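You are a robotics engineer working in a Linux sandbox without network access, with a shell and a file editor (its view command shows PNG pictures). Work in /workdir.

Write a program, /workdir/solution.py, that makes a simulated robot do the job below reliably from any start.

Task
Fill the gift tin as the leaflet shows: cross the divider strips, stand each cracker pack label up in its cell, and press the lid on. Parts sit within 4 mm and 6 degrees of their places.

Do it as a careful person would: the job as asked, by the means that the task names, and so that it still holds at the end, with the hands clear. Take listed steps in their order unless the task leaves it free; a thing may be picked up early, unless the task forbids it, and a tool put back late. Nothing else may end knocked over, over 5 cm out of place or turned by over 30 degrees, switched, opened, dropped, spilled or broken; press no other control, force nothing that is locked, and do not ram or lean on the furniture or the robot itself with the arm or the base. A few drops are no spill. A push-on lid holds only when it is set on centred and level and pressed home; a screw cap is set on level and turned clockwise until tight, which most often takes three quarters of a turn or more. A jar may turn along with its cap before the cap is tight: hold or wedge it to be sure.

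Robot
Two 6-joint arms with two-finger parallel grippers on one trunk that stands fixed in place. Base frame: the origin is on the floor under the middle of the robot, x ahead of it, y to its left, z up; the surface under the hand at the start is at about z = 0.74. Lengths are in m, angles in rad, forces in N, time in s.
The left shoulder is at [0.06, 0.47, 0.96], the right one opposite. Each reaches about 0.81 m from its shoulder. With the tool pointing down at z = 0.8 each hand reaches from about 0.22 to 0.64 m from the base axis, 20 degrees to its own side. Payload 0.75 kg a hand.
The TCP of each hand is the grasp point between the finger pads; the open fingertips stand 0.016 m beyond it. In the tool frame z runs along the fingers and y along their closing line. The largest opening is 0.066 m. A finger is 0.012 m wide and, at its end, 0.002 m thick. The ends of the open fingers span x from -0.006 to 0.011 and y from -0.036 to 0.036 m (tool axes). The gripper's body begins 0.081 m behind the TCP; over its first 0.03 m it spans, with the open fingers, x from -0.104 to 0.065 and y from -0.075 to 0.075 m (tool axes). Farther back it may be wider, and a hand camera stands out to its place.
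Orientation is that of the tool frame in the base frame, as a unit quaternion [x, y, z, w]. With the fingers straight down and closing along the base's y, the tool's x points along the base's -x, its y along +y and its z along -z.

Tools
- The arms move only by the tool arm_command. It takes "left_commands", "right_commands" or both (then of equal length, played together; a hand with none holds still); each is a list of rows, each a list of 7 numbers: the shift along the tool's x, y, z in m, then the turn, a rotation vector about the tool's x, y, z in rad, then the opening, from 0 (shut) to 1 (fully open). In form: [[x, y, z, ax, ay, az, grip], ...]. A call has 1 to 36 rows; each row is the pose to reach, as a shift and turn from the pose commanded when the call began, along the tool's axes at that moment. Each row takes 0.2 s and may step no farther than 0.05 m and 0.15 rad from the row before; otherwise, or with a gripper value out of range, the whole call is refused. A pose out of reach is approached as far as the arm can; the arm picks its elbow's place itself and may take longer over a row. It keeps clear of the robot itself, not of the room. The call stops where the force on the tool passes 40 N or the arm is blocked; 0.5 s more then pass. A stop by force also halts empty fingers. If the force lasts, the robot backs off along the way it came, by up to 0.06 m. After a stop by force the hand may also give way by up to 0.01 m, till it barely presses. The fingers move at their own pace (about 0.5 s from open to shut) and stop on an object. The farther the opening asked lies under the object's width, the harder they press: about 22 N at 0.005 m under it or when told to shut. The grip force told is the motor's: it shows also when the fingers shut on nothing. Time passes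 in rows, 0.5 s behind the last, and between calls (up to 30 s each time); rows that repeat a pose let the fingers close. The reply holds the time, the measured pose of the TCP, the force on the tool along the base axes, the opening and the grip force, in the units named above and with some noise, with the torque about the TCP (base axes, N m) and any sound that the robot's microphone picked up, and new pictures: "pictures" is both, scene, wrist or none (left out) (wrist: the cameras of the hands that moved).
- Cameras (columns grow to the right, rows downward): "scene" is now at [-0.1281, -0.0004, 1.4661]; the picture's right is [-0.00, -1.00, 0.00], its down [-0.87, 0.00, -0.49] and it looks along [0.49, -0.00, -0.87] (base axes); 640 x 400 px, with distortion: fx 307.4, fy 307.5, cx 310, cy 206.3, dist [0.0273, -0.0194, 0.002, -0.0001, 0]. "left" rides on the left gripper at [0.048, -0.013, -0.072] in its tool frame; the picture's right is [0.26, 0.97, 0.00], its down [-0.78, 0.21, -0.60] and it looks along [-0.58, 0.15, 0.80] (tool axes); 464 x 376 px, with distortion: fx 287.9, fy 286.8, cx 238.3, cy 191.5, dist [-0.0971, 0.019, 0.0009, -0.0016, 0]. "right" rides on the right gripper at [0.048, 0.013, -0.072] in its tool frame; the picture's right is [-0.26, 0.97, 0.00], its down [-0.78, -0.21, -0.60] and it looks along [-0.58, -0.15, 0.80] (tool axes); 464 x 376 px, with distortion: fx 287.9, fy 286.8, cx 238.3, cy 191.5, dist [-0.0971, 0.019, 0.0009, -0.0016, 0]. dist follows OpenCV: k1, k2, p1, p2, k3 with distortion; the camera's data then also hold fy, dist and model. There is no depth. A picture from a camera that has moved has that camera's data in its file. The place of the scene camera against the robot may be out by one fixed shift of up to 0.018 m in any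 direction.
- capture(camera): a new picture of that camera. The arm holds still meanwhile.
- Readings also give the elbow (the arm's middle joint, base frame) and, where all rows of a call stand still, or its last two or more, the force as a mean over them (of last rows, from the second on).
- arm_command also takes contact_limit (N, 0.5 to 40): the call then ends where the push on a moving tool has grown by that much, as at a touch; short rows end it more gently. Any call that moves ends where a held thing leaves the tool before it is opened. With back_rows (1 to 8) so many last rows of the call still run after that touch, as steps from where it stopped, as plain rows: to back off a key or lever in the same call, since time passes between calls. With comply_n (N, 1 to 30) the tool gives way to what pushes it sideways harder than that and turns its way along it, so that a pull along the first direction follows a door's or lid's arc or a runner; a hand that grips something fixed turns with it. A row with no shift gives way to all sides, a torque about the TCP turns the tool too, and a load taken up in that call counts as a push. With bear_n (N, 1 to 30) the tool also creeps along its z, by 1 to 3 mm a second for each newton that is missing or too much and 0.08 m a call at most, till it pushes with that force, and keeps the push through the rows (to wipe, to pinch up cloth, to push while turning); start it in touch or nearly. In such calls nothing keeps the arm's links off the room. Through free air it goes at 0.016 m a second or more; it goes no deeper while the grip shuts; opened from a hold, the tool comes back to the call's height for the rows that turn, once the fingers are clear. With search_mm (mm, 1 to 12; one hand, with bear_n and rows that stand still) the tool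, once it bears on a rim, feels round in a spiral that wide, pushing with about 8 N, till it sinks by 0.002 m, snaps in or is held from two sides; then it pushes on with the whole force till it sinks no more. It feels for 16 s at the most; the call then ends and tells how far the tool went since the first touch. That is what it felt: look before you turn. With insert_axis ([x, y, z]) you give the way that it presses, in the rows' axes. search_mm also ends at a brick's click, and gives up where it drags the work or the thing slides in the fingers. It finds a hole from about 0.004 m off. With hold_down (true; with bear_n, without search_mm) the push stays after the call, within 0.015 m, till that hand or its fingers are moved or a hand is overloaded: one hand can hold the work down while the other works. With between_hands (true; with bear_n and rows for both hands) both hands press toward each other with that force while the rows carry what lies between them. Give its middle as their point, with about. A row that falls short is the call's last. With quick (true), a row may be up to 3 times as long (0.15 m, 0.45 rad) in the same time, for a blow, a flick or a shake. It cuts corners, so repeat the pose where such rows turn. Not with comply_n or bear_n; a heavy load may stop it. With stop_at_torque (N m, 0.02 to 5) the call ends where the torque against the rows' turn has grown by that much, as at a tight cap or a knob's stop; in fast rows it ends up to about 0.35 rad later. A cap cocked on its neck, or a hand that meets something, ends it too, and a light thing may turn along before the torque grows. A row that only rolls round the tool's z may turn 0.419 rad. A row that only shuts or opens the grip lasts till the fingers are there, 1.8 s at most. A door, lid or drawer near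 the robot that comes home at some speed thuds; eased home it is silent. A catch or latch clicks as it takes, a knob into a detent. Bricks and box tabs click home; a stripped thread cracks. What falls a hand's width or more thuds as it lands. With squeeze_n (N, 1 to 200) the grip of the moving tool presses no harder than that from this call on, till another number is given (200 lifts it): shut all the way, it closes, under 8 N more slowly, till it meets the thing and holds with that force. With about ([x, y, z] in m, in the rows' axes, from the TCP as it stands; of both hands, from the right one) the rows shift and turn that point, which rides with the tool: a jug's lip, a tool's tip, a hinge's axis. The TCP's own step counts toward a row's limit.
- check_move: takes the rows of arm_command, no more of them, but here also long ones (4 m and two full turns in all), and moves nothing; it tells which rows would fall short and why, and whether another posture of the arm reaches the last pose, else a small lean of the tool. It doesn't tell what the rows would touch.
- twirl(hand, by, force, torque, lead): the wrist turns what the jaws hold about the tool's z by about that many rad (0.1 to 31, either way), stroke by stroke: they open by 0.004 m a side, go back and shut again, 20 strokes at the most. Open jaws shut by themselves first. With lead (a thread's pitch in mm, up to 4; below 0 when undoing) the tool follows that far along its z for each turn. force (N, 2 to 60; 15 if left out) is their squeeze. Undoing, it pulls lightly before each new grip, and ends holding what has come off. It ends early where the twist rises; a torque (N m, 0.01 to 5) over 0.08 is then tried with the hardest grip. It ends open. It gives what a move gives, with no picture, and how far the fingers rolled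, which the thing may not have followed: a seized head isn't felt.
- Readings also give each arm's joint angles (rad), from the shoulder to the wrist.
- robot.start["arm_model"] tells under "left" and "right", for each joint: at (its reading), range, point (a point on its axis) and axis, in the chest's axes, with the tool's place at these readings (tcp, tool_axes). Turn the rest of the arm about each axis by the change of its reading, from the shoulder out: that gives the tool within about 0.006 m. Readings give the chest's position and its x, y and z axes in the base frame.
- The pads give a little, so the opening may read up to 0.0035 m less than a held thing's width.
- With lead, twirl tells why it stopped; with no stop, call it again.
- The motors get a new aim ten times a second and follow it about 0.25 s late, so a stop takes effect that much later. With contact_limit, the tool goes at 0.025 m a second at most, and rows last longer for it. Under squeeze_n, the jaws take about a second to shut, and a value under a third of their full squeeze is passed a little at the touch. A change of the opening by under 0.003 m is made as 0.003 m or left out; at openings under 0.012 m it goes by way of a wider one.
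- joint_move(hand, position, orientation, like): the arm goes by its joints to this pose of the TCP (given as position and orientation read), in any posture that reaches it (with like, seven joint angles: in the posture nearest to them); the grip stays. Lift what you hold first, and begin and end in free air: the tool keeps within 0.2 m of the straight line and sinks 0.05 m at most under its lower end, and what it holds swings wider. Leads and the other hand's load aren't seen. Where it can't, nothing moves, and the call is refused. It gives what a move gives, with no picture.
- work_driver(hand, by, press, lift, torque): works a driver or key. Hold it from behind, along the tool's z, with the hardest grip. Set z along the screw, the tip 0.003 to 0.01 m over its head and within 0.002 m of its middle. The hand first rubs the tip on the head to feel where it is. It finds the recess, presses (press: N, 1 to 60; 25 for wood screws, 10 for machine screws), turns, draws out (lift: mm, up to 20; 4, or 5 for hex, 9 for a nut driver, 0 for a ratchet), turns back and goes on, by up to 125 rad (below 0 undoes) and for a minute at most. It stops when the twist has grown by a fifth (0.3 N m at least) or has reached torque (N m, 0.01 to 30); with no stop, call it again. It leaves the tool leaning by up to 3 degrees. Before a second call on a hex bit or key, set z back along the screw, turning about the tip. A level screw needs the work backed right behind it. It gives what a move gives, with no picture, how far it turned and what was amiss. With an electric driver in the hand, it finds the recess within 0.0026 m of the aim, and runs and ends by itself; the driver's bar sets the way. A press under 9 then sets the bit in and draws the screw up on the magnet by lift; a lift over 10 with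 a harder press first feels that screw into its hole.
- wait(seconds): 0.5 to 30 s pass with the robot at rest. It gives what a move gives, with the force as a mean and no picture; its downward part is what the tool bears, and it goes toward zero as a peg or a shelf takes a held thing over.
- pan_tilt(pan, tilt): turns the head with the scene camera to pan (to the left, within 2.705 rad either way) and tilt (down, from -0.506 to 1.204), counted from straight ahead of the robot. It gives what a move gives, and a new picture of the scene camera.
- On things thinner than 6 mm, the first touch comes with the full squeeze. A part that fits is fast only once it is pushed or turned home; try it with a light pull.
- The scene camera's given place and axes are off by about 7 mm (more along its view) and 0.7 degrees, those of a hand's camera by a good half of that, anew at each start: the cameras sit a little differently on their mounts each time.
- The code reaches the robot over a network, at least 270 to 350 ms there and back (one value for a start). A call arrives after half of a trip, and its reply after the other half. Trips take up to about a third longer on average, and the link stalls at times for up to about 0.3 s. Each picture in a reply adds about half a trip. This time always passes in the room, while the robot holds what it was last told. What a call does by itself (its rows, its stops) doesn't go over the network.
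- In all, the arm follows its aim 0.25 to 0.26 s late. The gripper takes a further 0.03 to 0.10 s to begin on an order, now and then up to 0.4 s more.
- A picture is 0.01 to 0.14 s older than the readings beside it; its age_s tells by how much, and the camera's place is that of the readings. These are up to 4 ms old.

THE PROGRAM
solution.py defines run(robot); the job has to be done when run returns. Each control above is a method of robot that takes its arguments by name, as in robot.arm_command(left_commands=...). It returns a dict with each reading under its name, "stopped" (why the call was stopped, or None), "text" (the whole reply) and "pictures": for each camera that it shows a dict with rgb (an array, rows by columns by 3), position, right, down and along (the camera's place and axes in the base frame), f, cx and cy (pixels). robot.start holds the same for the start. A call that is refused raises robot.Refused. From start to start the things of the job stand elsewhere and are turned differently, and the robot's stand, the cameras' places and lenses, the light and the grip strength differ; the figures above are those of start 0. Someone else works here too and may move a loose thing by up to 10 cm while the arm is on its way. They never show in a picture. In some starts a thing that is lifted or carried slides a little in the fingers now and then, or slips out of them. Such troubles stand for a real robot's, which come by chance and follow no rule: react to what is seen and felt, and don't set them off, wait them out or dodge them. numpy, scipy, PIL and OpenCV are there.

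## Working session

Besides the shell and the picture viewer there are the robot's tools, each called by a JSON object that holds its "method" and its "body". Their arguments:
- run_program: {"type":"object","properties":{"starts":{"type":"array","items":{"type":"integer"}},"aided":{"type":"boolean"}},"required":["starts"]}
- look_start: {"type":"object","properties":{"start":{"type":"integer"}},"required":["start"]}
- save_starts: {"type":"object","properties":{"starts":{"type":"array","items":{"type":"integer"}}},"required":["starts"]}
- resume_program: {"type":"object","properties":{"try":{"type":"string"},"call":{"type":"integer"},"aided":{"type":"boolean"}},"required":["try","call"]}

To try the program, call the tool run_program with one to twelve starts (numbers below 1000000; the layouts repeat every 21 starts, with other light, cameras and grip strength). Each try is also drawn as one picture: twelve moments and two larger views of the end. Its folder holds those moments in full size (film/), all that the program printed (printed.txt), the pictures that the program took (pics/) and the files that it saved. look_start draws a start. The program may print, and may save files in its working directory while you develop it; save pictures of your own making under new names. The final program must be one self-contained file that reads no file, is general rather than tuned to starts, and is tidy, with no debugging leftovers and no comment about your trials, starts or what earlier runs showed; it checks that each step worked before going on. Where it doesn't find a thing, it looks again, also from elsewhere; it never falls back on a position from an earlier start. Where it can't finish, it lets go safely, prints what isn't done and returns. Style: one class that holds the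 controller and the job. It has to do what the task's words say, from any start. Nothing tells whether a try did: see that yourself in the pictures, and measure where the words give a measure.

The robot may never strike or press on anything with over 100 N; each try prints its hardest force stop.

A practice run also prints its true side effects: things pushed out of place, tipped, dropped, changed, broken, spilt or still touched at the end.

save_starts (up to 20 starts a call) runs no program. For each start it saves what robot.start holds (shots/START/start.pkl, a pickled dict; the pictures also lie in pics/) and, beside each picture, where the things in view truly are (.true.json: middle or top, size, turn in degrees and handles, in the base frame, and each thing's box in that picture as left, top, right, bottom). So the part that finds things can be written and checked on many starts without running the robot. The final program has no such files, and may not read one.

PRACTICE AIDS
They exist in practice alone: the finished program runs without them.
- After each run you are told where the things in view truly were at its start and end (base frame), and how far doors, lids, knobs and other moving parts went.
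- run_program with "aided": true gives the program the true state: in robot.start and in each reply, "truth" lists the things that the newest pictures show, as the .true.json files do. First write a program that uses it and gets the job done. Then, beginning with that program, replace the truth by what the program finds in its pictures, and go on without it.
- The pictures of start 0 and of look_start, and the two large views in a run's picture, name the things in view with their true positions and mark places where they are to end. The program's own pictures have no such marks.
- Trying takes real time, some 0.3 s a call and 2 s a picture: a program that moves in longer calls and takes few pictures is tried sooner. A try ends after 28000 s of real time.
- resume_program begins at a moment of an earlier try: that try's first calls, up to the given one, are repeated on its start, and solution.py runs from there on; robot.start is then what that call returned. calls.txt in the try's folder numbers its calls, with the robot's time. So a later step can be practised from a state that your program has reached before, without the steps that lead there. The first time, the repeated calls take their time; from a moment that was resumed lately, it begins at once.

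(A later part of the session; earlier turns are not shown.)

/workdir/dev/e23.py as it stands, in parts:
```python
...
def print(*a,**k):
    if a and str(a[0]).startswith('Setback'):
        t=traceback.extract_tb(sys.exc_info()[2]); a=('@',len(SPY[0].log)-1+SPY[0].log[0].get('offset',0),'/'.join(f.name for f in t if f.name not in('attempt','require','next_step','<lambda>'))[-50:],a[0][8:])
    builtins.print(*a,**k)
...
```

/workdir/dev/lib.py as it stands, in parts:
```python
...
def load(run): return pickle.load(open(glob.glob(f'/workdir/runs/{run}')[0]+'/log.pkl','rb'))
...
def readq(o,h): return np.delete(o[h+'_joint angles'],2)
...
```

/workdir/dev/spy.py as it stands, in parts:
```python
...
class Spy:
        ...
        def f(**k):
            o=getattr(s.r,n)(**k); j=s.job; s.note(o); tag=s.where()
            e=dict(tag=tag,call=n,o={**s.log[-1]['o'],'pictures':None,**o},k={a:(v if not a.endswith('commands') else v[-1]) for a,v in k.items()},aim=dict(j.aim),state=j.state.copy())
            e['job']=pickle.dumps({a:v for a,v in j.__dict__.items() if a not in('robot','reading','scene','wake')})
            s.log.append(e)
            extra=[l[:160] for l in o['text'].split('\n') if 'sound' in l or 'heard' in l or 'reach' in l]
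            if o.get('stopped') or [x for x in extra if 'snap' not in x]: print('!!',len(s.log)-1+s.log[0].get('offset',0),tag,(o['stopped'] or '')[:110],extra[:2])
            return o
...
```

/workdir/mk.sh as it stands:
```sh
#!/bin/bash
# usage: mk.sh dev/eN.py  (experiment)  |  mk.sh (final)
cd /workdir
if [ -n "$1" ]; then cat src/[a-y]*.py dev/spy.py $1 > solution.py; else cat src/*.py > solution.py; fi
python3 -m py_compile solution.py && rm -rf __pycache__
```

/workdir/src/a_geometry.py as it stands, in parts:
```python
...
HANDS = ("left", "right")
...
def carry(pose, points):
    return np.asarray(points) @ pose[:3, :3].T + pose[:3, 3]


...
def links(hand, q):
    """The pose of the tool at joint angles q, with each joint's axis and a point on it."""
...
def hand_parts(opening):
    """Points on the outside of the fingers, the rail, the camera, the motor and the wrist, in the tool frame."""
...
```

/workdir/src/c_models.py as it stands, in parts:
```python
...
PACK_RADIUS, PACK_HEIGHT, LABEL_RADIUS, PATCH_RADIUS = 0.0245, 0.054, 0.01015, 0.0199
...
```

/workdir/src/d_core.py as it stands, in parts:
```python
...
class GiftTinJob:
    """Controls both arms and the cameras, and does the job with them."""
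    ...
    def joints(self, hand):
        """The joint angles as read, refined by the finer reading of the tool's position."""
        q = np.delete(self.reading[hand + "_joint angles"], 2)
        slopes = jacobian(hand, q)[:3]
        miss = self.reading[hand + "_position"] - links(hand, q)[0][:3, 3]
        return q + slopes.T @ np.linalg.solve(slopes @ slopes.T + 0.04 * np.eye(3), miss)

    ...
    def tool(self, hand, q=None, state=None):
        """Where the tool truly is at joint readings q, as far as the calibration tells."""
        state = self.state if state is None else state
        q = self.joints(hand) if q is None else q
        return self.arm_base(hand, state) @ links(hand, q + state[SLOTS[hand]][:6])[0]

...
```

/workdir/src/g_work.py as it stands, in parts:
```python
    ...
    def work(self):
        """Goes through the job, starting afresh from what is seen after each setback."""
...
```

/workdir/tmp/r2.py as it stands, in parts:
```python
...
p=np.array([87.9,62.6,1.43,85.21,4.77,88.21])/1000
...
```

```bash
cd /workdir; cat dev/spy.py; cat > dev/e21.py <<'EOF'
import builtins, traceback
def experiment(job,spy):
    real=job.call
    def call(control,**a):
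        before={h:job.tool(h) for h in HANDS}
        real(control,**a)
        r=job.reading
        if r['stopped']:
            st='/'.join(f.name for f in traceback.extract_stack()[-8:-1])
            h='left' if 'left_commands' in a or a.get('hand')=='left' else 'right'
            print('STOP',len(spy.log),r['time'],st,r['stopped'],'|',r['text'][:420].replace('\n',' '))
            print(' from',before[h][:3,3].round(3),before[h][:3,2].round(2),'to',job.tool(h)[:3,3].round(3),job.tool(h)[:3,2].round(2),'q',job.joints(h).round(2),'rows',len(a.get(h+'_commands',[])))
    job.call=call
    job.work()
EOF
./mk.sh dev/e21.py
```

```text
import pickle, traceback, sys, time
np.set_printoptions(linewidth=200,suppress=True,precision=1)
class Spy:
    def __init__(s,r):
        s.r=r; s.start=r.start; s.Refused=r.Refused; s.log=[dict(tag='start',o=r.start)]; s.job=None; s.truth={}; s.np=0; s.note(r.start); s.notes=[]
    def note(s,o):
        s.np+=len(o.get('pictures') or {})
        if o.get('truth'): s.truth=o['truth']
    def where(s):
        f=sys._getframe(2); names=[]
        while f:
            if isinstance(f.f_locals.get('self'),GiftTinJob) and f.f_code.co_name not in('attempt','<lambda>','call','send','follow','picture','views_of','<genexpr>','go_look','run','work','settle','wrapped'): names.append(f.f_code.co_name)
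            f=f.f_back
        return '/'.join(names[::-1][-3:])
    def __getattr__(s,n):
        def f(**k):
            o=getattr(s.r,n)(**k); j=s.job; s.note(o); tag=s.where()
            e=dict(tag=tag,call=n,o={**s.log[-1]['o'],'pictures':None,**o},k={a:(v if not a.endswith('commands') else v[-1]) for a,v in k.items()},aim=dict(j.aim),state=j.state.copy())
            e['job']=pickle.dumps({a:v for a,v in j.__dict__.items() if a not in('robot','reading','scene','wake')})
            s.log.append(e)
            extra=[l[:160] for l in o['text'].split('\n') if 'sound' in l or 'heard' in l or 'reach' in l]
            if o.get('stopped') or [x for x in extra if 'snap' not in x]: print('!!',len(s.log)-1+s.log[0].get('offset',0),tag,(o['stopped'] or '')[:110],extra[:2])
            return o
        return f
def watch(name):
    plain=getattr(GiftTinJob,name)
    def wrapped(self,view,what,*a,**k):
        before=self.load[what].pose.copy() if name=='see_load' else None
        fit=plain(self,view,what,*a,**k); spy=self.robot
        spy.notes.append((len(spy.log)-1,spy.log[-1]['tag'],name,view.camera,what,fit,None if before is None else untwist(inv(before)@self.load[what].pose)))
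        return fit
    setattr(GiftTinJob,name,wrapped)
watch('see'); watch('see_load')
def run(robot):
    spy=Spy(robot); job=GiftTinJob(spy); spy.job=job
    try: experiment(job,spy)
    except Exception: print('\n'.join(l[:150] for l in traceback.format_exc().split('\n') if '^^' not in l and 'File' not in l)[-500:])
    finally:
        pickle.dump(spy.log,open('log.pkl','wb')); pickle.dump(spy.notes,open('notes.pkl','wb')); print('calls',len(spy.log),'pics',spy.np)
def truth(spy,name): return [t for t in spy.truth if name in t['name']]

def restore(job,run,call):
    L=pickle.load(open(f'/workdir/runs/{run}/log.pkl','rb')); off=L[0].get('offset',0); call-=off
    e=next(e for e in L[call::-1] if 'job' in e); job.__dict__.update(pickle.loads(e['job'])); job.aim=dict(L[call]['aim']); job.state=L[call]['state'].copy()
    job.reading={**L[call]['o'],**job.reading}; job.robot.log[0]['offset']=call+off; job.robot.log[0]['o']=job.reading
    e=next((e for e in L[call::-1] if 'scene' in (e['o'].get('pictures') or {})),None)
    if e: job.scene=job.view('scene',e['o'])
```

{"method": "run_program", "body": {"starts": [545,525], "aided": true}}

```text
start 545: the program ran to its end; ended at 2 s after 1 calls; force stops 0; side effects: none; picture: runs/056_start545/film.png
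truly, at the start (base frame, m): gift tin middle [0.496, -0.064, 0.772], turned 88.0 degrees; divider strip middle [0.48, -0.249, 0.765], turned -18.0 degrees; divider strip middle [0.469, -0.282, 0.765], turned -18.0 degrees; divider strip middle [0.459, -0.314, 0.765], turned -18.0 degrees; divider strip middle [0.449, -0.346, 0.765], turned -18.0 degrees; seaweed cracker pack middle [0.653, 0.014, 0.767], turned 80.0 degrees; soy cracker pack middle [0.339, -0.023, 0.767], turned -77.0 degrees; soy cracker pack middle [0.299, 0.106, 0.767], turned 37.0 degrees; soy cracker pack middle [0.333, -0.211, 0.767], turned 86.0 degrees; seaweed cracker pack middle [0.47, 0.088, 0.767], turned 158.0 degrees; shrimp cracker pack middle [0.425, 0.194, 0.767], turned 175.0 degrees; seaweed cracker pack middle [0.736, 0.254, 0.767], turned 162.0 degrees; seaweed cracker pack middle [0.562, 0.085, 0.767], turned -136.0 degrees; soy cracker pack middle [0.475, 0.328, 0.767], turned 105.0 degrees; tin lid middle [0.569, -0.489, 0.794], turned -89.0 degrees; strip rack middle [0.464, -0.298, 0.749], turned -108.0 degrees
truly, at the end (base frame, m): gift tin middle [0.496, -0.064, 0.772], turned 88.0 degrees; divider strip middle [0.48, -0.249, 0.765], turned -18.0 degrees; divider strip middle [0.469, -0.282, 0.765], turned -18.0 degrees; divider strip middle [0.459, -0.314, 0.765], turned -18.0 degrees; divider strip middle [0.449, -0.346, 0.765], turned -18.0 degrees; seaweed cracker pack middle [0.653, 0.014, 0.767], turned 80.0 degrees; soy cracker pack middle [0.339, -0.023, 0.767], turned -77.0 degrees; soy cracker pack middle [0.299, 0.106, 0.767], turned 37.0 degrees; soy cracker pack middle [0.333, -0.211, 0.767], turned 86.0 degrees; seaweed cracker pack middle [0.47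, 0.088, 0.767], turned 158.0 degrees; shrimp cracker pack middle [0.425, 0.194, 0.767], turned 175.0 degrees; seaweed cracker pack middle [0.736, 0.254, 0.767], turned 162.0 degrees; seaweed cracker pack middle [0.562, 0.085, 0.767], turned -136.0 degrees; soy cracker pack middle [0.475, 0.328, 0.767], turned 105.0 degrees; tin lid middle [0.569, -0.489, 0.794], turned -89.0 degrees; strip rack middle [0.464, -0.298, 0.749], turned -108.0 degrees
Traceback (most recent call last):
AttributeError: Can't get local object 'experiment.<locals>.call'

calls 1 pics 4

start 525: the program ran to its end; ended at 2 s after 1 calls; force stops 0; side effects: none; picture: runs/056_start525/film.png
truly, at the start (base frame, m): gift tin middle [0.523, 0.014, 0.772], turned -88.0 degrees; divider strip middle [0.521, -0.118, 0.765], turned -2.0 degrees; divider strip middle [0.52, -0.152, 0.765], turned -2.0 degrees; divider strip middle [0.519, -0.186, 0.765], turned -2.0 degrees; divider strip middle [0.518, -0.22, 0.765], turned -2.0 degrees; seaweed cracker pack middle [0.294, 0.079, 0.767], turned 13.0 degrees; soy cracker pack middle [0.354, 0.173, 0.767], turned 73.0 degrees; soy cracker pack middle [0.353, 0.442, 0.767], turned 82.0 degrees; soy cracker pack middle [0.378, 0.025, 0.767], turned -82.0 degrees; seaweed cracker pack middle [0.298, 0.286, 0.767], turned -118.0 degrees; shrimp cracker pack middle [0.72, 0.401, 0.767], turned 162.0 degrees; seaweed cracker pack middle [0.552, 0.174, 0.767], turned 128.0 degrees; seaweed cracker pack middle [0.678, 0.287, 0.767], turned 52.0 degrees; soy cracker pack middle [0.439, 0.199, 0.767], turned 114.0 degrees; tin lid middle [0.387, -0.365, 0.794], turned -115.0 degrees; strip rack middle [0.519, -0.169, 0.749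], turned -92.0 degrees
truly, at the end (base frame, m): gift tin middle [0.523, 0.014, 0.772], turned -88.0 degrees; divider strip middle [0.521, -0.118, 0.765], turned -2.0 degrees; divider strip middle [0.52, -0.152, 0.765], turned -2.0 degrees; divider strip middle [0.519, -0.186, 0.765], turned -2.0 degrees; divider strip middle [0.518, -0.22, 0.765], turned -2.0 degrees; seaweed cracker pack middle [0.294, 0.079, 0.767], turned 13.0 degrees; soy cracker pack middle [0.354, 0.173, 0.767], turned 73.0 degrees; soy cracker pack middle [0.353, 0.442, 0.767], turned 82.0 degrees; soy cracker pack middle [0.378, 0.025, 0.767], turned -82.0 degrees; seaweed cracker pack middle [0.298, 0.286, 0.767], turned -118.0 degrees; shrimp cracker pack middle [0.72, 0.401, 0.767], turned 162.0 degrees; seaweed cracker pack middle [0.552, 0.174, 0.767], turned 128.0 degrees; seaweed cracker pack middle [0.678, 0.287, 0.767], turned 52.0 degrees; soy cracker pack middle [0.439, 0.199, 0.767], turned 114.0 degrees; tin lid middle [0.387, -0.365, 0.794], turned -115.0 degrees; strip rack middle [0.519, -0.169, 0.749], turned -92.0 degrees
Traceback (most recent call last):
AttributeError: Can't get local object 'experiment.<locals>.call'

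calls 1 pics 4
```

```bash
cd /workdir; cat > dev/e21.py <<'EOF'
_call=GiftTinJob.call
def call(job,control,**a):
    before={h:job.tool(h) for h in HANDS}
    _call(job,control,**a)
    r=job.reading
    if r['stopped']:
        h='left' if 'left_commands' in a or a.get('hand')=='left' else 'right'
        print('STOP',r['time'],'force',r[h+'_force'],'open',r[h+'_opening'],'rows',len(a.get(h+'_commands',[])))
        print(' from',np.array2string(before[h][:3,3],precision=3),'to',np.array2string(job.tool(h)[:3,3],precision=3),'z',np.array2string(job.tool(h)[:3,2],precision=2),'q',np.array2string(job.joints(h),precision=2))
GiftTinJob.call=call
def experiment(job,spy):
    job.work()
EOF
./mk.sh dev/e21.py
```

```text
(no output)
```

{"method": "run_program", "body": {"starts": [545,525], "aided": true}}

```text
start 545: the program ran to its end; ended at 1660 s after 550 calls; force stops 1, the hardest at 40 N; side effects: none; picture: runs/057_start545/film.png
truly, at the start (base frame, m): gift tin middle [0.496, -0.064, 0.772], turned 88.0 degrees; divider strip middle [0.48, -0.249, 0.765], turned -18.0 degrees; divider strip middle [0.469, -0.282, 0.765], turned -18.0 degrees; divider strip middle [0.459, -0.314, 0.765], turned -18.0 degrees; divider strip middle [0.449, -0.346, 0.765], turned -18.0 degrees; seaweed cracker pack middle [0.653, 0.014, 0.767], turned 80.0 degrees; soy cracker pack middle [0.339, -0.023, 0.767], turned -77.0 degrees; soy cracker pack middle [0.299, 0.106, 0.767], turned 37.0 degrees; soy cracker pack middle [0.333, -0.211, 0.767], turned 86.0 degrees; seaweed cracker pack middle [0.47, 0.088, 0.767], turned 158.0 degrees; shrimp cracker pack middle [0.425, 0.194, 0.767], turned 175.0 degrees; seaweed cracker pack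 middle [0.736, 0.254, 0.767], turned 162.0 degrees; seaweed cracker pack middle [0.562, 0.085, 0.767], turned -136.0 degrees; soy cracker pack middle [0.475, 0.328, 0.767], turned 105.0 degrees; tin lid middle [0.569, -0.489, 0.794], turned -89.0 degrees; strip rack middle [0.464, -0.298, 0.749], turned -108.0 degrees
truly, at the end (base frame, m): gift tin middle [0.297, 0.009, 0.772], turned 89.0 degrees; tin lid middle [0.297, 0.009, 0.799], turned -1.0 degrees; thumb nut middle [0.48, 0.562, 0.817], turned -90.0 degrees; new heating bar middle [0.48, 0.68, 0.801], turned -90.0 degrees; scorched heating bar middle [0.53, 0.405, 0.758], turned 0.0 degrees; strip rack middle [0.464, -0.298, 0.749], turned -108.0 degrees; bar rest middle [0.53, 0.405, 0.746], turned 0.0 degrees; lid block middle [0.569, -0.489, 0.77], turned -89.0 degrees; press bar middle [0.599, 0.68, 0.908], turned to 100.0 degrees (shut 0.0, open 100.0)
truly, parts that move: press bar turns from 0 (shut) to 100 (open) degrees: 100 at the start, 100 to 100 on the way, 100 at the end
!! 346 set_aside/set_down/glide stopped in row 8 (left hand): the force on the tool passed its limit at 40 N (the readings are from after the  []
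STOP 1057.6 force [1.4, 0.3, 3.8] open 0.0472 rows 12
 from [0.309 0.47  0.812] to [0.315 0.468 0.81 ] z [ 0.02  0.77 -0.64] q [ 0.57  0.41  2.32 -0.84  1.11 -0.4 ]
Setback: the left arm was stopped.
The tin is filled and closed.
calls 551 pics 93

start 525: the program ran to its end; ended at 1422 s after 474 calls; force stops 0; side effects: none; picture: runs/057_start525/film.png
truly, at the start (base frame, m): gift tin middle [0.523, 0.014, 0.772], turned -88.0 degrees; divider strip middle [0.521, -0.118, 0.765], turned -2.0 degrees; divider strip middle [0.52, -0.152, 0.765], turned -2.0 degrees; divider strip middle [0.519, -0.186, 0.765], turned -2.0 degrees; divider strip middle [0.518, -0.22, 0.765], turned -2.0 degrees; seaweed cracker pack middle [0.294, 0.079, 0.767], turned 13.0 degrees; soy cracker pack middle [0.354, 0.173, 0.767], turned 73.0 degrees; soy cracker pack middle [0.353, 0.442, 0.767], turned 82.0 degrees; soy cracker pack middle [0.378, 0.025, 0.767], turned -82.0 degrees; seaweed cracker pack middle [0.298, 0.286, 0.767], turned -118.0 degrees; shrimp cracker pack middle [0.72, 0.401, 0.767], turned 162.0 degrees; seaweed cracker pack middle [0.552, 0.174, 0.767], turned 128.0 degrees; seaweed cracker pack middle [0.678, 0.287, 0.767], turned 52.0 degrees; soy cracker pack middle [0.439, 0.199, 0.767], turned 114.0 degrees; tin lid middle [0.387, -0.365, 0.794], turned -115.0 degrees; strip rack middle [0.519, -0.169, 0.749], turned -92.0 degrees
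truly, at the end (base frame, m): gift tin middle [0.29, 0.005, 0.772], turned -91.0 degrees; tin lid middle [0.29, 0.005, 0.799], turned -91.0 degrees; lid block middle [0.387, -0.365, 0.77], turned -115.0 degrees; thumb nut middle [0.48, 0.662, 0.817], turned -90.0 degrees; scorched heating bar middle [0.53, 0.505, 0.758], turned 0.0 degrees; bar rest middle [0.53, 0.505, 0.746], turned 0.0 degrees; new heating bar middle [0.48, 0.78, 0.801], turned -90.0 degrees
The tin is filled and closed.
calls 475 pics 84
```

```bash
cd /workdir; cp bak/final_054.py solution.py; sed -n 1,33p src/e_plan.py; sed -n 84,180p src/e_plan.py; sed -n 1,30p src/a_geometry.py;  sed -n 100,200p src/a_geometry.py; cat dev/lib.py | head -40
```

```text
    # Planning.

    def whim(self):
        """A chance share of a plan's cost, by which a step that keeps failing is tried in other ways."""
        return self.random.uniform(0, 0.25 * max(0, self.setbacks - 1))

    def pack_tops(self, tin, but=None):
        """The tops of all known packs, loose or in the tin."""
        loose = [pack.top for pack in self.packs if pack is not but]
        return loose + [self.cell_top(cell, tin) for cell in self.filled]

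    def cell_top(self, cell, tin):
        return carry(tin, [cell[0] * CELL, cell[1] * CELL, TIN_FLOOR + PACK_HEIGHT])

    def headroom(self, poses, opening, margin, tin=None, tops=(), rack=True, lid=True):
        """How far the hand at these poses stays above all within `margin` of it; opening 0 leaves the fingers out."""
        hand = hand_points(opening) if opening else np.vstack(hand_parts(0)[1:])
        points = np.vstack([carry(pose, hand) for pose in poses])
        margin = np.tile(margin + 0.012 * (hand[:, 2] < -0.06), len(poses))
        gap = partial(box_gap, points)
        zones = [(gap(self.block, BLOCK_HALF), 0.06)]
        zones += [(norm(points[:, :2] - top[:2], axis=1) - PACK_RADIUS, top[2] - TABLE) for top in tops]
        if rack:
            zones.append((gap(self.place("rack"), RACK_HALF), RACK_TOP if self.racked else 0.02))
        if lid:
            zones.append((gap(self.place("lid"), LID_HALF), TIN_HEIGHT))
        if tin is not None:
            zones += [(np.maximum(gap(tin, TIN_OUTER), -gap(tin, TIN_INNER)), TIN_HEIGHT),
                      (gap(tin, TIN_OUTER), TIN_FLOOR + STRIP_HEIGHT * (self.seated == 4))]
        heights = [self.skyline(points, margin)] + [(gaps < margin) * height for gaps, height in zones]
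        return (points[:, 2] - TABLE - np.max(heights, 0)).min()

    def pack_grips(self, top, hands, tin, tops, steepest=1.0):
        """The ways to take a pack whose top is at `top`, easiest first; the last ones stretch the arm to its limit."""
        leans = sorted(np.arange(-9, 10) * 0.11, key=lambda lean: abs(lean) + 0.3 * max(0, lean - 0.3))
        stretched = [*product((-0.88, 0.88, -0.99, 0.99), [0.004]), (-0.99, 0.01), (0.99, 0.01)]
        for lean, short in [(lean, 0) for lean in leans] + stretched:
            grips, hold = [], pack_hold(lean, short)
            for hand, angle in product(hands if abs(lean) <= steepest else (), np.arange(0.5, 24) * np.pi / 12):
                heading = angle + bearing(top - SHOULDER[hand])
                pose = upright(top, heading) @ hold
                if norm(pose[:3, 3] - HAND * pose[:3, 2] - SHOULDER[hand]) > UPPER_ARM + FOREARM:
                    continue
                path = self.route(hand, [hover(pose), pose, raised(pose, PACK_LIFT)], margin=0 if short else 0.05)
                if path is None or path[:, 4].min() < (0.1 if short else 0.2):
                    continue
                margin = next((m for m in (0.014, 0.006) if self.headroom([pose], WIDEST, m, tin, tops) > 0.005), None)
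                if margin:
                    cost = abs(lean) + strain(path) + 0.03 * abs(path[0, 5]) + 0.2 * (margin < 0.01) + self.whim()
                    grips.append(Record(cost=cost, hand=hand, heading=heading, hold=hold, lean=lean, lying=False))
            for hand in hands:
                yield from sorted((grip for grip in grips if grip.hand == hand), key=cost_of)[:1]

    def plan_drop(self, hand, held, top, tin, tops, lying=False):
        """How the hand sets down a pack, held at `held`, with its top at `top`, and from how high it lets go.

        A lying pack gets its label toward the shoulder, from where it is easy to stand up.
        """
        plans, headings = [], yaw_of(tin) + np.arange(16) * np.pi / 8
        for heading in bearing(SHOULDER[hand] - top) + np.arange(-2, 3) * 0.4 if lying else headings:
            pose = upright(top, heading) @ inv(held)
            path = self.route(hand, [raised(pose, PACK_LIFT), pose], margin=0.04)
            if path is not None and path[:, 4].min() > 0.2:
                height = max(0.0015, 0.001 - self.headroom([pose], PACK_RELEASE, 0.002, tin, tops))
                outward = norm(carry(inv(tin) @ pose, self.mount[hand][:3, 3])[:2]) - norm(carry(inv(tin), top)[:2])
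                cost = 70 * height + strain(path) + 0.03 * abs(path[0, 5]) + 2 * outward + 0.1
                if height < 0.018:
                    plans.append(Record(cost=cost + self.whim(), heading=heading, height=height))
        return min(plans, key=cost_of, default=None)

    def plan_pack(self, top, cells, hands, tin, tops):
        """The best grip with which a pack goes straight from `top` into one of these cells."""
        best = None
        for grip in self.pack_grips(top, hands, tin, tops, steepest=0.6):
            if best and abs(grip.lean) > best.cost:
                break
            for cell in cells if grip.lean < 0.4 else ():
                drop = self.plan_drop(grip.hand, inv(grip.hold), self.cell_top(cell, tin), tin, tops)
                if drop and (not best or grip.cost + drop.cost < best.cost):
                    best = Record(cost=grip.cost + drop.cost, grip=grip, cell=cell)
        return best

    def bare_table(self, spot):
        """Whether the last picture from the head shows nothing but the table around this spot."""
        grid = level_grid(spot, 0.04, 0.008, TABLE)
        colours = sample(tints(self.scene), project(self.scene, carry(inv(self.camera(self.scene)), grid)))
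        return shade_shares(colours)[..., 0].mean() > 0.93

    def stray_grips(self, stray, tin, tops):
        """The ways to take a pack that lies anyhow; first come those with which it can be stood up in one go."""
        choices = []
        for (cost, hold, lying), spin in product(stray_holds(), np.arange(24) * np.pi / 12):
            pose = stray.pose @ upright((0, 0, 0), spin) @ hold
            if pose[2, 2] < -0.5:
                cost += 2 * (1 + pose[2, 2]) + 2 * abs(pose[2, 1]) + self.whim()
                choices.append((cost, pose, LYING @ hold if lying else hold, lying))
        for _, pose, hold, lying in sorted(choices, key=lambda choice: choice[0]):
            poses = [hover(pose), pose @ shift(-0.04 * Z), pose]
            opening = next((opening for opening, margin in ((WIDEST, 0.004), (0.06, 0.002), (0.055, 0.001))
                            if self.headroom(poses[1:], opening, margin, tin, tops) > 0.002), None)
            for hand in self.free_hands() if opening else ():
                path = self.route(hand, poses + [raised(pose, PACK_LIFT)], margin=0.03)
                if path is not None and path[:, 4].min() > 0.15:
                    yield Record(hand=hand, pose=pose, hold=hold, opening=opening, lying=lying)

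    def plan_aside(self, grips, flavour, way, tops):
        """One of the grips and a free spot, off the tin's `way`, from which the pack is easy to put in later."""
        spots = level_grid((0.4, 0), (0.15, 0.48), 0.03, TABLE + PACK_HEIGHT).reshape(-1, 3)
        spots = spots[self.skyline(spots, 0.045) == 0]
        boxes = [(pose, TIN_OUTER) for pose in way] + [(self.place("rack"), RACK_HALF), (self.place("lid"), LID_HALF)]
        room = np.min([box_gap(spots, pose, half) for pose, half in boxes]
                      + [norm(spots[:, :2] - top[:2], axis=1) - PACK_RADIUS for top in self.pack_tops(way[0])], 0)
        order = np.argsort(norm(spots[:, :2] - [0.3, 0.3], axis=1) - 2 * np.minimum(room, 0.075))
        spots = [spot for spot in spots[order][room[order] > 0.05] if self.bare_table(spot)]
        cells = self.open_cells(flavour)
        for grip in grips:
            for spot in spots:
                drop = self.plan_drop(grip.hand, inv(grip.hold), spot, way[0], tops, grip.lying)
                if drop and drop.height < 0.003 and self.plan_pack(spot, cells, HANDS, way[-1], tops):
                    return Record(grip=grip, place=upright(spot, drop.heading))
        return None

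    def in_the_way(self, poses, opening, but=None):
        """The loose packs that the hand would touch at these poses."""
        points = np.vstack([carry(pose, hand_points(opening)) for pose in poses])
        low = points[points[:, 2] < TABLE + PACK_HEIGHT + 0.005, :2]
        return [pack for pack in self.packs
                if pack is not but and np.any(norm(low - pack.top[:2], axis=1) < PACK_RADIUS + 0.018)]

"""Fills the gift tin: crossed divider strips, nine cracker packs, then the lid.

Things are found by fitting models of their edges to the pictures. Each fit also feeds one Kalman filter, which holds
the things' places together with the errors of the joint readings and of the cameras' mounts. Every step is checked;
after a setback the hands withdraw, all things are found anew, and the work goes on from what is seen.
"""
from functools import cache, partial
from itertools import islice, permutations, product
from types import SimpleNamespace as Record

import cv2
import numpy as np
from numpy.linalg import inv, norm
from scipy.ndimage import gaussian_filter1d
from scipy.spatial.transform import Rotation

# The robot. Lengths are in m, angles in rad.
HANDS = ("left", "right")
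SIDE = {"left": -1, "right": 1}
SHOULDER = {"left": np.array([0.06, 0.47, 0.96]), "right": np.array([0.06, -0.47, 0.96])}
UPPER_ARM, FOREARM, HAND, ELBOW_BEND = 0.30594, 0.3, 0.2, 0.1974
LOWEST = np.array([-2.95, -1.7, 0.42, -2.95, -1.79, -2.95])
HIGHEST = np.array([2.95, 1.19, 3.0, 2.95, 2.16, 2.95])
STIFFNESS = np.array([80, 240, 240, 20, 70, 20])
WIDEST = 0.066
X, Y, Z = np.eye(3)


# Poses are 4 x 4 matrices; a twist is a shift and a rotation vector.


# The arms' geometry.

def links(hand, q):
    """The pose of the tool at joint angles q, with each joint's axis and a point on it."""
    s, shoulder = SIDE[hand], SHOULDER[hand]
    waist = turn(Z, s * q[0])
    elbow = shoulder + UPPER_ARM * waist @ turn(Y, q[1] + ELBOW_BEND)[:, 2]
    forearm = waist @ turn(Y, q[1] + q[2])
    wrist = elbow + FOREARM * forearm[:, 2]
    rolled = forearm @ turn(Z, s * q[3])
    tool = rolled @ turn(Y, q[4]) @ turn(Z, s * q[5])
    joint_axes = [s * Z, waist[:, 1], waist[:, 1], s * forearm[:, 2], rolled[:, 1], s * tool[:, 2]]
    pivots = [shoulder, shoulder, elbow, wrist, wrist, wrist]
    return frame(tool, wrist + HAND * tool[:, 2]), np.array(joint_axes), np.array(pivots)


def jacobian(hand, q):
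    pose, joint_axes, pivots = links(hand, q)
    return np.hstack([np.cross(joint_axes, pose[:3, 3] - pivots), joint_axes]).T


def weight_torques(hand, q):
    """What the arm's own weight loads each joint with, in N m."""
    pose, joint_axes, pivots = links(hand, q)
    masses = [(0.8, (pivots[1] + pivots[2]) / 2, 2), (0.73, (pivots[2] + pivots[3]) / 2, 3),
              (0.85, pivots[3] + 0.09 * pose[:3, 2], 6)]
    torques = np.zeros(6)
    for mass, centre, joints in masses:
        torques[:joints] += (np.cross(centre - pivots, -9.81 * mass * Z) * joint_axes).sum(1)[:joints]
    return torques


def joints_for(hand, pose, near=None):
    """Joint angles that put the tool at `pose`, with the wrist bent as at `near`; None if out of reach."""
    s = SIDE[hand]
    wrist = pose[:3, 3] - HAND * pose[:3, 2] - SHOULDER[hand]
    span = norm(wrist)
    if not 0.15 < span < UPPER_ARM + FOREARM:
        return None
    heading = bearing(wrist)
    bend = np.pi - np.arccos((UPPER_ARM ** 2 + FOREARM ** 2 - span ** 2) / (2 * UPPER_ARM * FOREARM))
    slope = np.arctan2(norm(wrist[:2]), wrist[2]) - np.arccos(
        (UPPER_ARM ** 2 + span ** 2 - FOREARM ** 2) / (2 * UPPER_ARM * span))
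    rest = (turn(Z, heading) @ turn(Y, slope + bend)).T @ pose[:3, :3]
    roll, pitch = np.arctan2(rest[1, 2], rest[0, 2]), np.arccos(np.clip(rest[2, 2], -1, 1))
    if abs(wrap(roll - (0 if near is None else s * near[3]))) > np.pi / 2:
        roll, pitch = wrap(roll + np.pi), -pitch
    rest = (turn(Z, roll) @ turn(Y, pitch)).T @ rest
    return np.array([s * heading, slope - ELBOW_BEND, bend + ELBOW_BEND, s * roll, pitch,
                     s * np.arctan2(rest[1, 0], rest[0, 0])])


def within_limits(q, margin=0.0):
    return q is not None and bool(np.all((q >= LOWEST + margin) & (q <= HIGHEST - margin)))


def camera_mount(hand):
    """Where the hand's camera is built to sit, in the tool frame."""
    s = SIDE[hand]
    along = unit([-0.576, -0.153 * s, 0.803])
    down = unit(np.cross(along, [-0.2566 * s, 0.9665, 0]))
    return frame(np.column_stack([np.cross(down, along), down, along]), [0.0483, 0.0129 * s, -0.0724])


def hand_parts(opening):
    """Points on the outside of the fingers, the rail, the camera, the motor and the wrist, in the tool frame."""
    fingers = []
    for back in (0, 0.003, 0.006, 0.009, 0.012, 0.016, 0.02, 0.025, 0.031, 0.038, 0.046, 0.055, 0.065):
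        near, far = 0.008 + 0.24 * back, -0.003 - 0.34 * back
        fingers += [[x, side * (opening / 2 + y), 0.016 - back] for x in (far, (far + near) / 2, near)
                    for y in (0, 0.0025 + 0.41 * back) for side in (1, -1)]
    blocks = [((-0.03, 0, 0.03), np.linspace(-0.075, 0.075, 7), (-0.075, -0.105)),
              ((0.045, 0.066), (-0.03, 0, 0.03), (-0.066, -0.095)),
              ((-0.06, -0.082, -0.104), (-0.022, 0.022), (-0.083, -0.13)),
              ((-0.04, 0, 0.04), (-0.04, 0, 0.04), (-0.14, -0.18, -0.22))]
    return [np.array(fingers)] + [np.array(list(product(*block))) for block in blocks]


@cache
def hand_points(opening):
    return np.vstack(hand_parts(opening))


def pinch(pose, lean):
    """The tool's pose that pinches the origin of `pose` from above, across its y, the fingers leaning toward its x."""
    return pose @ frame(turn(Y, -lean) @ axes(-Z, Y)) @ shift([-0.0025, 0, -0.011])


def raised(pose, height):
    return shift(height * Z) @ pose


def hover(pose):
    """Where the tool waits and looks before it goes down to `pose`."""
    return shift(0.045 * Z - 0.04 * pose[:3, 2]) @ pose


def between(start, end, shares):
    """Poses on the straight line from `start` to `end`."""
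    change = untwist(inv(start) @ end)
import sys,pickle,glob,numpy as np,cv2
from PIL import Image
exec(compile(''.join(open(f).read() for f in sorted(glob.glob('/workdir/src/[a-y]*.py'))),'/workdir/solution.py','exec'))
np.set_printoptions(linewidth=200,suppress=True,precision=2)
def load(run): return pickle.load(open(glob.glob(f'/workdir/runs/{run}')[0]+'/log.pkl','rb'))
def sheet(ims,cols,scale=1,path='/workdir/tmp/a.png'):
    if scale!=1: ims=[cv2.resize(i,None,fx=scale,fy=scale,interpolation=cv2.INTER_CUBIC if scale>1 else cv2.INTER_AREA) for i in ims]
    H=max(i.shape[0] for i in ims); W=max(i.shape[1] for i in ims)
    rows=-(-len(ims)//cols); out=np.zeros((rows*H,cols*W,3),np.uint8)
    for k,i in enumerate(ims): out[k//cols*H:k//cols*H+i.shape[0],k%cols*W:k%cols*W+i.shape[1]]=i
    Image.fromarray(out).save(path)
def pics(L): return [(e['tag'],c,p,e) for e in L for c,p in (e['o'].get('pictures') or {}).items()]
def draw(v,T,P,im=None,col=(255,0,0),sc=1,r=12):
    if im is None: im=cv2.resize(v.rgb.astype(np.uint8),None,fx=sc,fy=sc,interpolation=cv2.INTER_CUBIC)
    Q=carry(T,P); uv=project(v,Q)
    for (u,w),q in zip(uv,Q):
        if q[2]>0.005 and abs(u)<2000 and abs(w)<2000: cv2.circle(im,(int(((u+.5)*sc-.5)*16),int(((w+.5)*sc-.5)*16)),r,col,-1,cv2.LINE_AA,4)
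    return im
def drawfit(v,f,sc=1,txt='',im=None):
    if f is None: return cv2.resize(v.rgb.astype(np.uint8),None,fx=sc,fy=sc)
    im=draw(v,f.pose,f.edges[f.hits,:3],im,(0,255,0),sc); draw(v,f.pose,f.edges[~f.hits,:3],im,(255,0,0),sc); cv2.putText(im,txt,(3,12),0,.45,(255,0,0),1); return im
def readpose(o,h): return frame(Rotation.from_quat(o[h+'_orientation']).as_matrix(),o[h+'_position'])
def readq(o,h): return np.delete(o[h+'_joint angles'],2)
def calib(v,h,w):
    N=camera_mount(h); A=adjoint(N); S=A@np.diag(np.array([.004]*3+[.005]*3)**2)@A.T
    return fit_model(v,inv(N),lambda eye:finger_edges(w),S)

def rect(v,T,o,ex,ey,xs,ys,res=.2,grid=10,gain=1.1):
    x=np.arange(*xs,res); y=np.arange(*ys,res)[::-1]
    P=(np.array(o)+x[None,:,None]*np.array(ex)+y[:,None,None]*np.array(ey))/1000
    uv=project(v,carry(T,P)).astype(np.float32)
    im=np.clip(cv2.remap(v.rgb,uv[...,0],uv[...,1],cv2.INTER_CUBIC)*gain,0,255).astype(np.uint8)
    for g in range(int(np.ceil(xs[0]/grid))*grid,int(xs[1]),grid):
        u=int(round((g-xs[0])/res)); im[::6,u]=(255,0,0); cv2.putText(im,str(g),(u+1,10),0,.35,(0,0,255))
    for g in range(int(np.ceil(ys[0]/grid))*grid,int(ys[1]),grid):
        u=len(y)-1-int(round((g-ys[0])/res)); im[u,::6]=(255,0,0); cv2.putText(im,str(g),(0,u-1),0,.35,(0,0,255))
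    return im

import json
def truth_of(s):
```

```bash
cd /workdir; cat > tmp/q545.py <<'EOF'
exec(open('/workdir/dev/lib.py').read())
np.set_printoptions(precision=3)
L=load('057_start545')
for i in range(336,356):
    e=L[i]; o=e['o']
    print(i,e['tag'],e['call'],o['time'],o['left_position'],o['left_force'],o['left_torque'],o['left_opening'],readq(o,'left'),(o['stopped'] or '')[:40])
e=L[346]; print(e['o']['text'][:900])
j=GiftTinJob.__new__(GiftTinJob); j.__dict__.update(pickle.loads(L[345]['job'])); j.reading=L[345]['o']; j.state=L[345]['state']
print('bar',j.bar); print('packs',[(p.flavour,p.top) for p in j.packs])
tr=[e['o']['truth'] for e in L[346:] if e['o'].get('truth') and 'scene' in (e['o'].get('pictures') or {})][0]
for t in tr: print(t['name'],t['centre'],t.get('size'),t.get('yaw'),t.get('tilt'))
for i in (344,345,346):
    j.reading=L[i]['o']; T=j.tool('left'); print(i,T)
    for name,P in zip(('fingers','rail','camera','motor','wrist'),hand_parts(0.047)):
        W=carry(T,P); k=W[:,2].argmin(); print('  ',name,W[k],W.min(0),W.max(0))
    print('   pack',carry(T@j.load['left'].pose,[[0,0,0],[0,0,-PACK_HEIGHT]]))
    print('   pivots',links('left',j.joints('left'))[2])
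print('aim',links('left',L[346]['aim']['left'])[0][:3,3])
EOF
python3 tmp/q545.py
```

```text
336 take_pack/glide/glide arm_command 1022.9 [0.6419, 0.0178, 0.7968] [-2.5, 2.3, -0.4] [0.01, 0.16, -0.03] 0.066 [0.627 1.175 0.733 0.363 0.368 2.681] 
337 take_pack/glide/glide arm_command 1025.4 [0.6413, 0.0202, 0.7926] [3.0, -2.4, -2.0] [0.18, 0.18, -0.13] 0.066 [0.627 1.175 0.745 0.347 0.36  2.698] 
338 take_pack/glide/glide arm_command 1027.8 [0.643, 0.0172, 0.7984] [13.4, -8.3, -2.0] [0.13, 0.1, -0.08] 0.066 [0.627 1.175 0.73  0.361 0.363 2.69 ] 
339 take_pack/grasp/squeeze arm_command 1030.9 [0.6424, 0.0172, 0.7975] [0.3, 0.0, 0.0] [-0.14, -0.1, 0.08] 0.0472 [0.627 1.175 0.735 0.367 0.36  2.676] 
340 set_aside/take_pack/glide arm_command 1034.5 [0.6418, 0.0187, 0.8699] [5.0, -4.0, -2.4] [0.12, 0.02, -0.03] 0.0472 [0.627 1.045 0.738 0.265 0.489 2.784] 
341 set_aside/set_down/swing arm_command 1041.2 [0.5276, 0.1836, 0.9609] [14.3, -10.3, -1.6] [-0.16, -0.2, 0.0] 0.0472 [ 0.604  0.387  1.449 -0.199  0.843  1.272] 
342 set_aside/set_down/swing arm_command 1047.3 [0.3721, 0.3981, 0.8812] [8.1, -5.5, -4.4] [-0.36, -0.05, -0.01] 0.0472 [ 0.574  0.194  2.103 -0.635  1.166 -0.105] 
343 set_aside/set_down/swing arm_command 1050.6 [0.3149, 0.4656, 0.8711] [4.5, -3.8, -2.7] [0.24, 0.08, 0.13] 0.0472 [ 0.571  0.201  2.32  -0.777  1.271 -0.545] 
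344 set_down/swing/jump joint_move 1051.8 [0.3148, 0.4655, 0.871] [2.5, -1.6, -4.2] [0.03, -0.06, -0.1] 0.0472 [ 0.571  0.201  2.32  -0.777  1.271 -0.545] 
345 set_aside/set_down/glide arm_command 1055.2 [0.3152, 0.4632, 0.8101] [-1.0, -0.5, 4.9] [-1.1, 0.09, -0.08] 0.0472 [ 0.576  0.403  2.323 -0.834  1.124 -0.384] 
346 set_aside/set_down/glide arm_command 1057.6 [0.3203, 0.4616, 0.8078] [1.4, 0.3, 3.8] [-1.53, 0.03, -0.39] 0.0472 [ 0.569  0.407  2.316 -0.843  1.105 -0.396] stopped in row 8 (left hand): the force 
347 withdraw_both/withdraw arm_command 1059.8 [0.3202, 0.4616, 0.8079] [0.9, -0.4, 3.5] [-1.13, 0.01, -0.34] 0.0472 [ 0.569  0.405  2.316 -0.843  1.107 -0.394] 
348 withdraw_both/withdraw/glide arm_command 1064.7 [0.3176, 0.4633, 0.8864] [0.9, -0.3, -1.3] [0.11, 0.12, 0.25] 0.0472 [ 0.571  0.141  2.313 -0.77   1.29  -0.579] 
349 withdraw/park/swing arm_command 1070.9 [0.2943, 0.4711, 1.0514] [-0.6, 0.8, -0.4] [-0.02, 0.21, 0.02] 0.0472 [-0.007 -0.421  2.016  0.003  1.534 -0.005] 
350 park/swing/jump joint_move 1072.0 [0.2972, 0.4695, 1.0478] [-6.7, 0.4, -7.3] [0.01, -0.23, 0.0] 0.0472 [-0.002 -0.401  2.011  0.003  1.534 -0.003] 
351 take_stock/look_over capture 1072.0 [0.2972, 0.4695, 1.0478] [-6.7, 0.4, -7.3] [0.01, -0.23, 0.0] 0.0472 [-0.002 -0.401  2.011  0.003  1.534 -0.003] 
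352 look_over/study_tin/swing arm_command 1079.2 [0.2981, 0.4694, 1.0489] [-5.0, 0.0, -3.9] [0.01, -0.19, 0.0] 0.0472 [ 0.    -0.4    2.007  0.003  1.534 -0.003] 
353 take_stock/look_over/study_tin capture 1079.2 [0.2981, 0.4694, 1.0489] [-5.0, 0.0, -3.9] [0.01, -0.19, 0.0] 0.0472 [ 0.    -0.4    2.007  0.003  1.534 -0.003] 
354 look_over/study_tin/swing arm_command 1086.7 [0.2985, 0.4695, 1.0496] [-2.9, -0.8, -2.2] [-0.02, -0.13, 0.03] 0.0472 [ 0.    -0.4    2.004  0.003  1.536 -0.003] 
355 look_over/study_tin/swing arm_command 1088.5 [0.2986, 0.4695, 1.0497] [-2.5, 1.0, -2.8] [0.02, -0.15, 0.04] 0.0472 [ 0.    -0.4    2.004  0.003  1.536 -0.003] 
time: 1057.6
left_position: [0.3203, 0.4616, 0.8078]
left_orientation: [0.661, 0.624, 0.308, -0.281]
left_force: [1.4, 0.3, 3.8]
left_torque: [-1.53, 0.03, -0.39]
left_opening: 0.0472
left_grasp_force: 10.9
left_joint angles: [0.569, 0.407, 0.0, 2.316, -0.843, 1.105, -0.396]
left_elbow: [0.2059, 0.3769, 1.212]
right_position: [0.2995, -0.4705, 1.0505]
right_orientation: [0.001, 1.0, 0.001, 0.002]
right_force: [-0.1, -0.5, 0.4]
right_torque: [-0.03, 0.03, 0.04]
right_opening: 0.066
right_grasp_force: 0.1
right_joint angles: [-0.002, -0.396, 0.0, 1.998, 0.002, 1.536, -0.002]
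right_elbow: [-0.0009, -0.47, 1.2601]
left joints allow a turn about the tool's z of: [2.618, -3.316]
chest position: [-0.0001, -0.0002, 0.96]
chest axes: [[1.0, 0.0, 0.0001], [0.0, 1.0, 0.0001], [-0.0001, -0.0001, 1.0]]
head pan, tilt: [-0.002, 1.0]
stops so far: 1, the hardest at 40 N
stopped in row 8 (left hand): th
bar [[1.    0.    0.    0.522]
 [0.    1.    0.    0.4  ]
 [0.    0.    1.    0.74 ]
 [0.    0.    0.    1.   ]]
packs [('seaweed', array([0.719, 0.253, 0.794])), ('soy', array([ 0.335, -0.21 ,  0.794])), ('soy', array([0.466, 0.325, 0.794])), ('soy', array([0.311, 0.301, 0.794])), ('soy', array([0.28 , 0.389, 0.794]))]
gift tin [0.298, 0.011, 0.772] [0.179, 0.179, 0.064] 89.0 0
divider strip [0.269, 0.012, 0.761] [0.172, 0.034, 0.002] 89.0 90
divider strip [0.327, 0.011, 0.761] [0.172, 0.034, 0.002] 89.0 90
divider strip [0.297, -0.018, 0.761] [0.172, 0.034, 0.002] -1.0 90
divider strip [0.298, 0.04, 0.761] [0.172, 0.034, 0.002] 179.0 90
seaweed cracker pack [0.312, 0.467, 1.022] [0.049, 0.049, 0.054] -65.0 50
soy cracker pack [0.283, 0.386, 0.767] [0.049, 0.049, 0.054] 79.0 0
soy cracker pack [0.317, 0.296, 0.767] [0.049, 0.049, 0.054] -171.0 0
soy cracker pack [0.333, -0.211, 0.767] [0.049, 0.049, 0.054] 86.0 0
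seaweed cracker pack [0.356, 0.011, 0.771] [0.049, 0.049, 0.054] -104.0 0
shrimp cracker pack [0.298, 0.011, 0.771] [0.049, 0.049, 0.054] 152.0 0
seaweed cracker pack [0.736, 0.254, 0.767] [0.049, 0.049, 0.054] 162.0 0
seaweed cracker pack [0.296, -0.048, 0.771] [0.049, 0.049, 0.054] 179.0 0
soy cracker pack [0.475, 0.328, 0.767] [0.049, 0.049, 0.054] 105.0 0
tin lid [0.569, -0.489, 0.794] [0.186, 0.186, 0.017] -89.0 0
thumb nut [0.48, 0.562, 0.817] [0.027, 0.027, 0.02] -90.0 0
344 [[ 0.017  1.     0.006  0.308]
 [ 0.631 -0.016  0.776  0.471]
 [ 0.776 -0.009 -0.631  0.872]
 [ 0.     0.     0.     1.   ]]
   fingers [0.334 0.481 0.86 ] [0.255 0.416 0.86 ] [0.361 0.489 0.922]
   rail [0.382 0.393 0.896] [0.232 0.37  0.896] [0.383 0.433 0.963]
   camera [0.339 0.448 0.949] [0.279 0.425 0.949] [0.339 0.462 0.984]
   motor [0.328 0.341 0.844] [0.284 0.304 0.844] [0.329 0.369 0.908]
   wrist [0.347 0.337 0.929] [0.266 0.275 0.929] [0.348 0.388 1.043]
   pack [[0.309 0.481 0.871]
 [0.308 0.481 0.817]]
   pivots [[0.06  0.47  0.96 ]
 [0.06  0.47  0.96 ]
 [0.16  0.406 1.242]
 [0.307 0.311 0.998]
 [0.307 0.311 0.998]
 [0.307 0.311 0.998]]
345 [[ 0.015  1.     0.013  0.309]
 [ 0.631 -0.019  0.776  0.47 ]
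 [ 0.776 -0.004 -0.631  0.812]
 [ 0.     0.     0.     1.   ]]
   fingers [0.336 0.48  0.8  ] [0.256 0.415 0.8  ] [0.362 0.488 0.862]
   rail [0.383 0.391 0.836] [0.233 0.368 0.836] [0.384 0.432 0.902]
   camera [0.339 0.446 0.889] [0.279 0.424 0.889] [0.34  0.461 0.924]
   motor [0.329 0.339 0.784] [0.284 0.303 0.784] [0.33  0.368 0.848]
   wrist [0.347 0.335 0.869] [0.266 0.273 0.869] [0.348 0.387 0.982]
   pack [[0.31  0.48  0.811]
 [0.31  0.48  0.757]]
   pivots [[0.06  0.47  0.96 ]
 [0.06  0.47  0.96 ]
 [0.205 0.376 1.212]
 [0.306 0.31  0.938]
 [0.306 0.31  0.938]
 [0.306 0.31  0.938]]
346 [[ 0.024  0.999  0.025  0.315]
 [ 0.643 -0.034  0.765  0.468]
 [ 0.766 -0.003 -0.643  0.81 ]
 [ 0.     0.     0.     1.   ]]
   fingers [0.341 0.478 0.797] [0.26  0.413 0.797] [0.367 0.486 0.859]
   rail [0.387 0.389 0.835] [0.236 0.366 0.835] [0.388 0.433 0.9  ]
   camera [0.344 0.446 0.887] [0.283 0.423 0.887] [0.345 0.461 0.921]
   motor [0.332 0.337 0.783] [0.287 0.301 0.783] [0.333 0.367 0.848]
   wrist [0.35  0.334 0.869] [0.268 0.273 0.869] [0.352 0.388 0.982]
   pack [[0.315 0.478 0.808]
 [0.315 0.478 0.754]]
   pivots [[0.06  0.47  0.96 ]
 [0.06  0.47  0.96 ]
 [0.206 0.376 1.212]
 [0.309 0.31  0.938]
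 [0.309 0.31  0.938]
 [0.309 0.31  0.938]]
aim [0.317 0.462 0.797]
```

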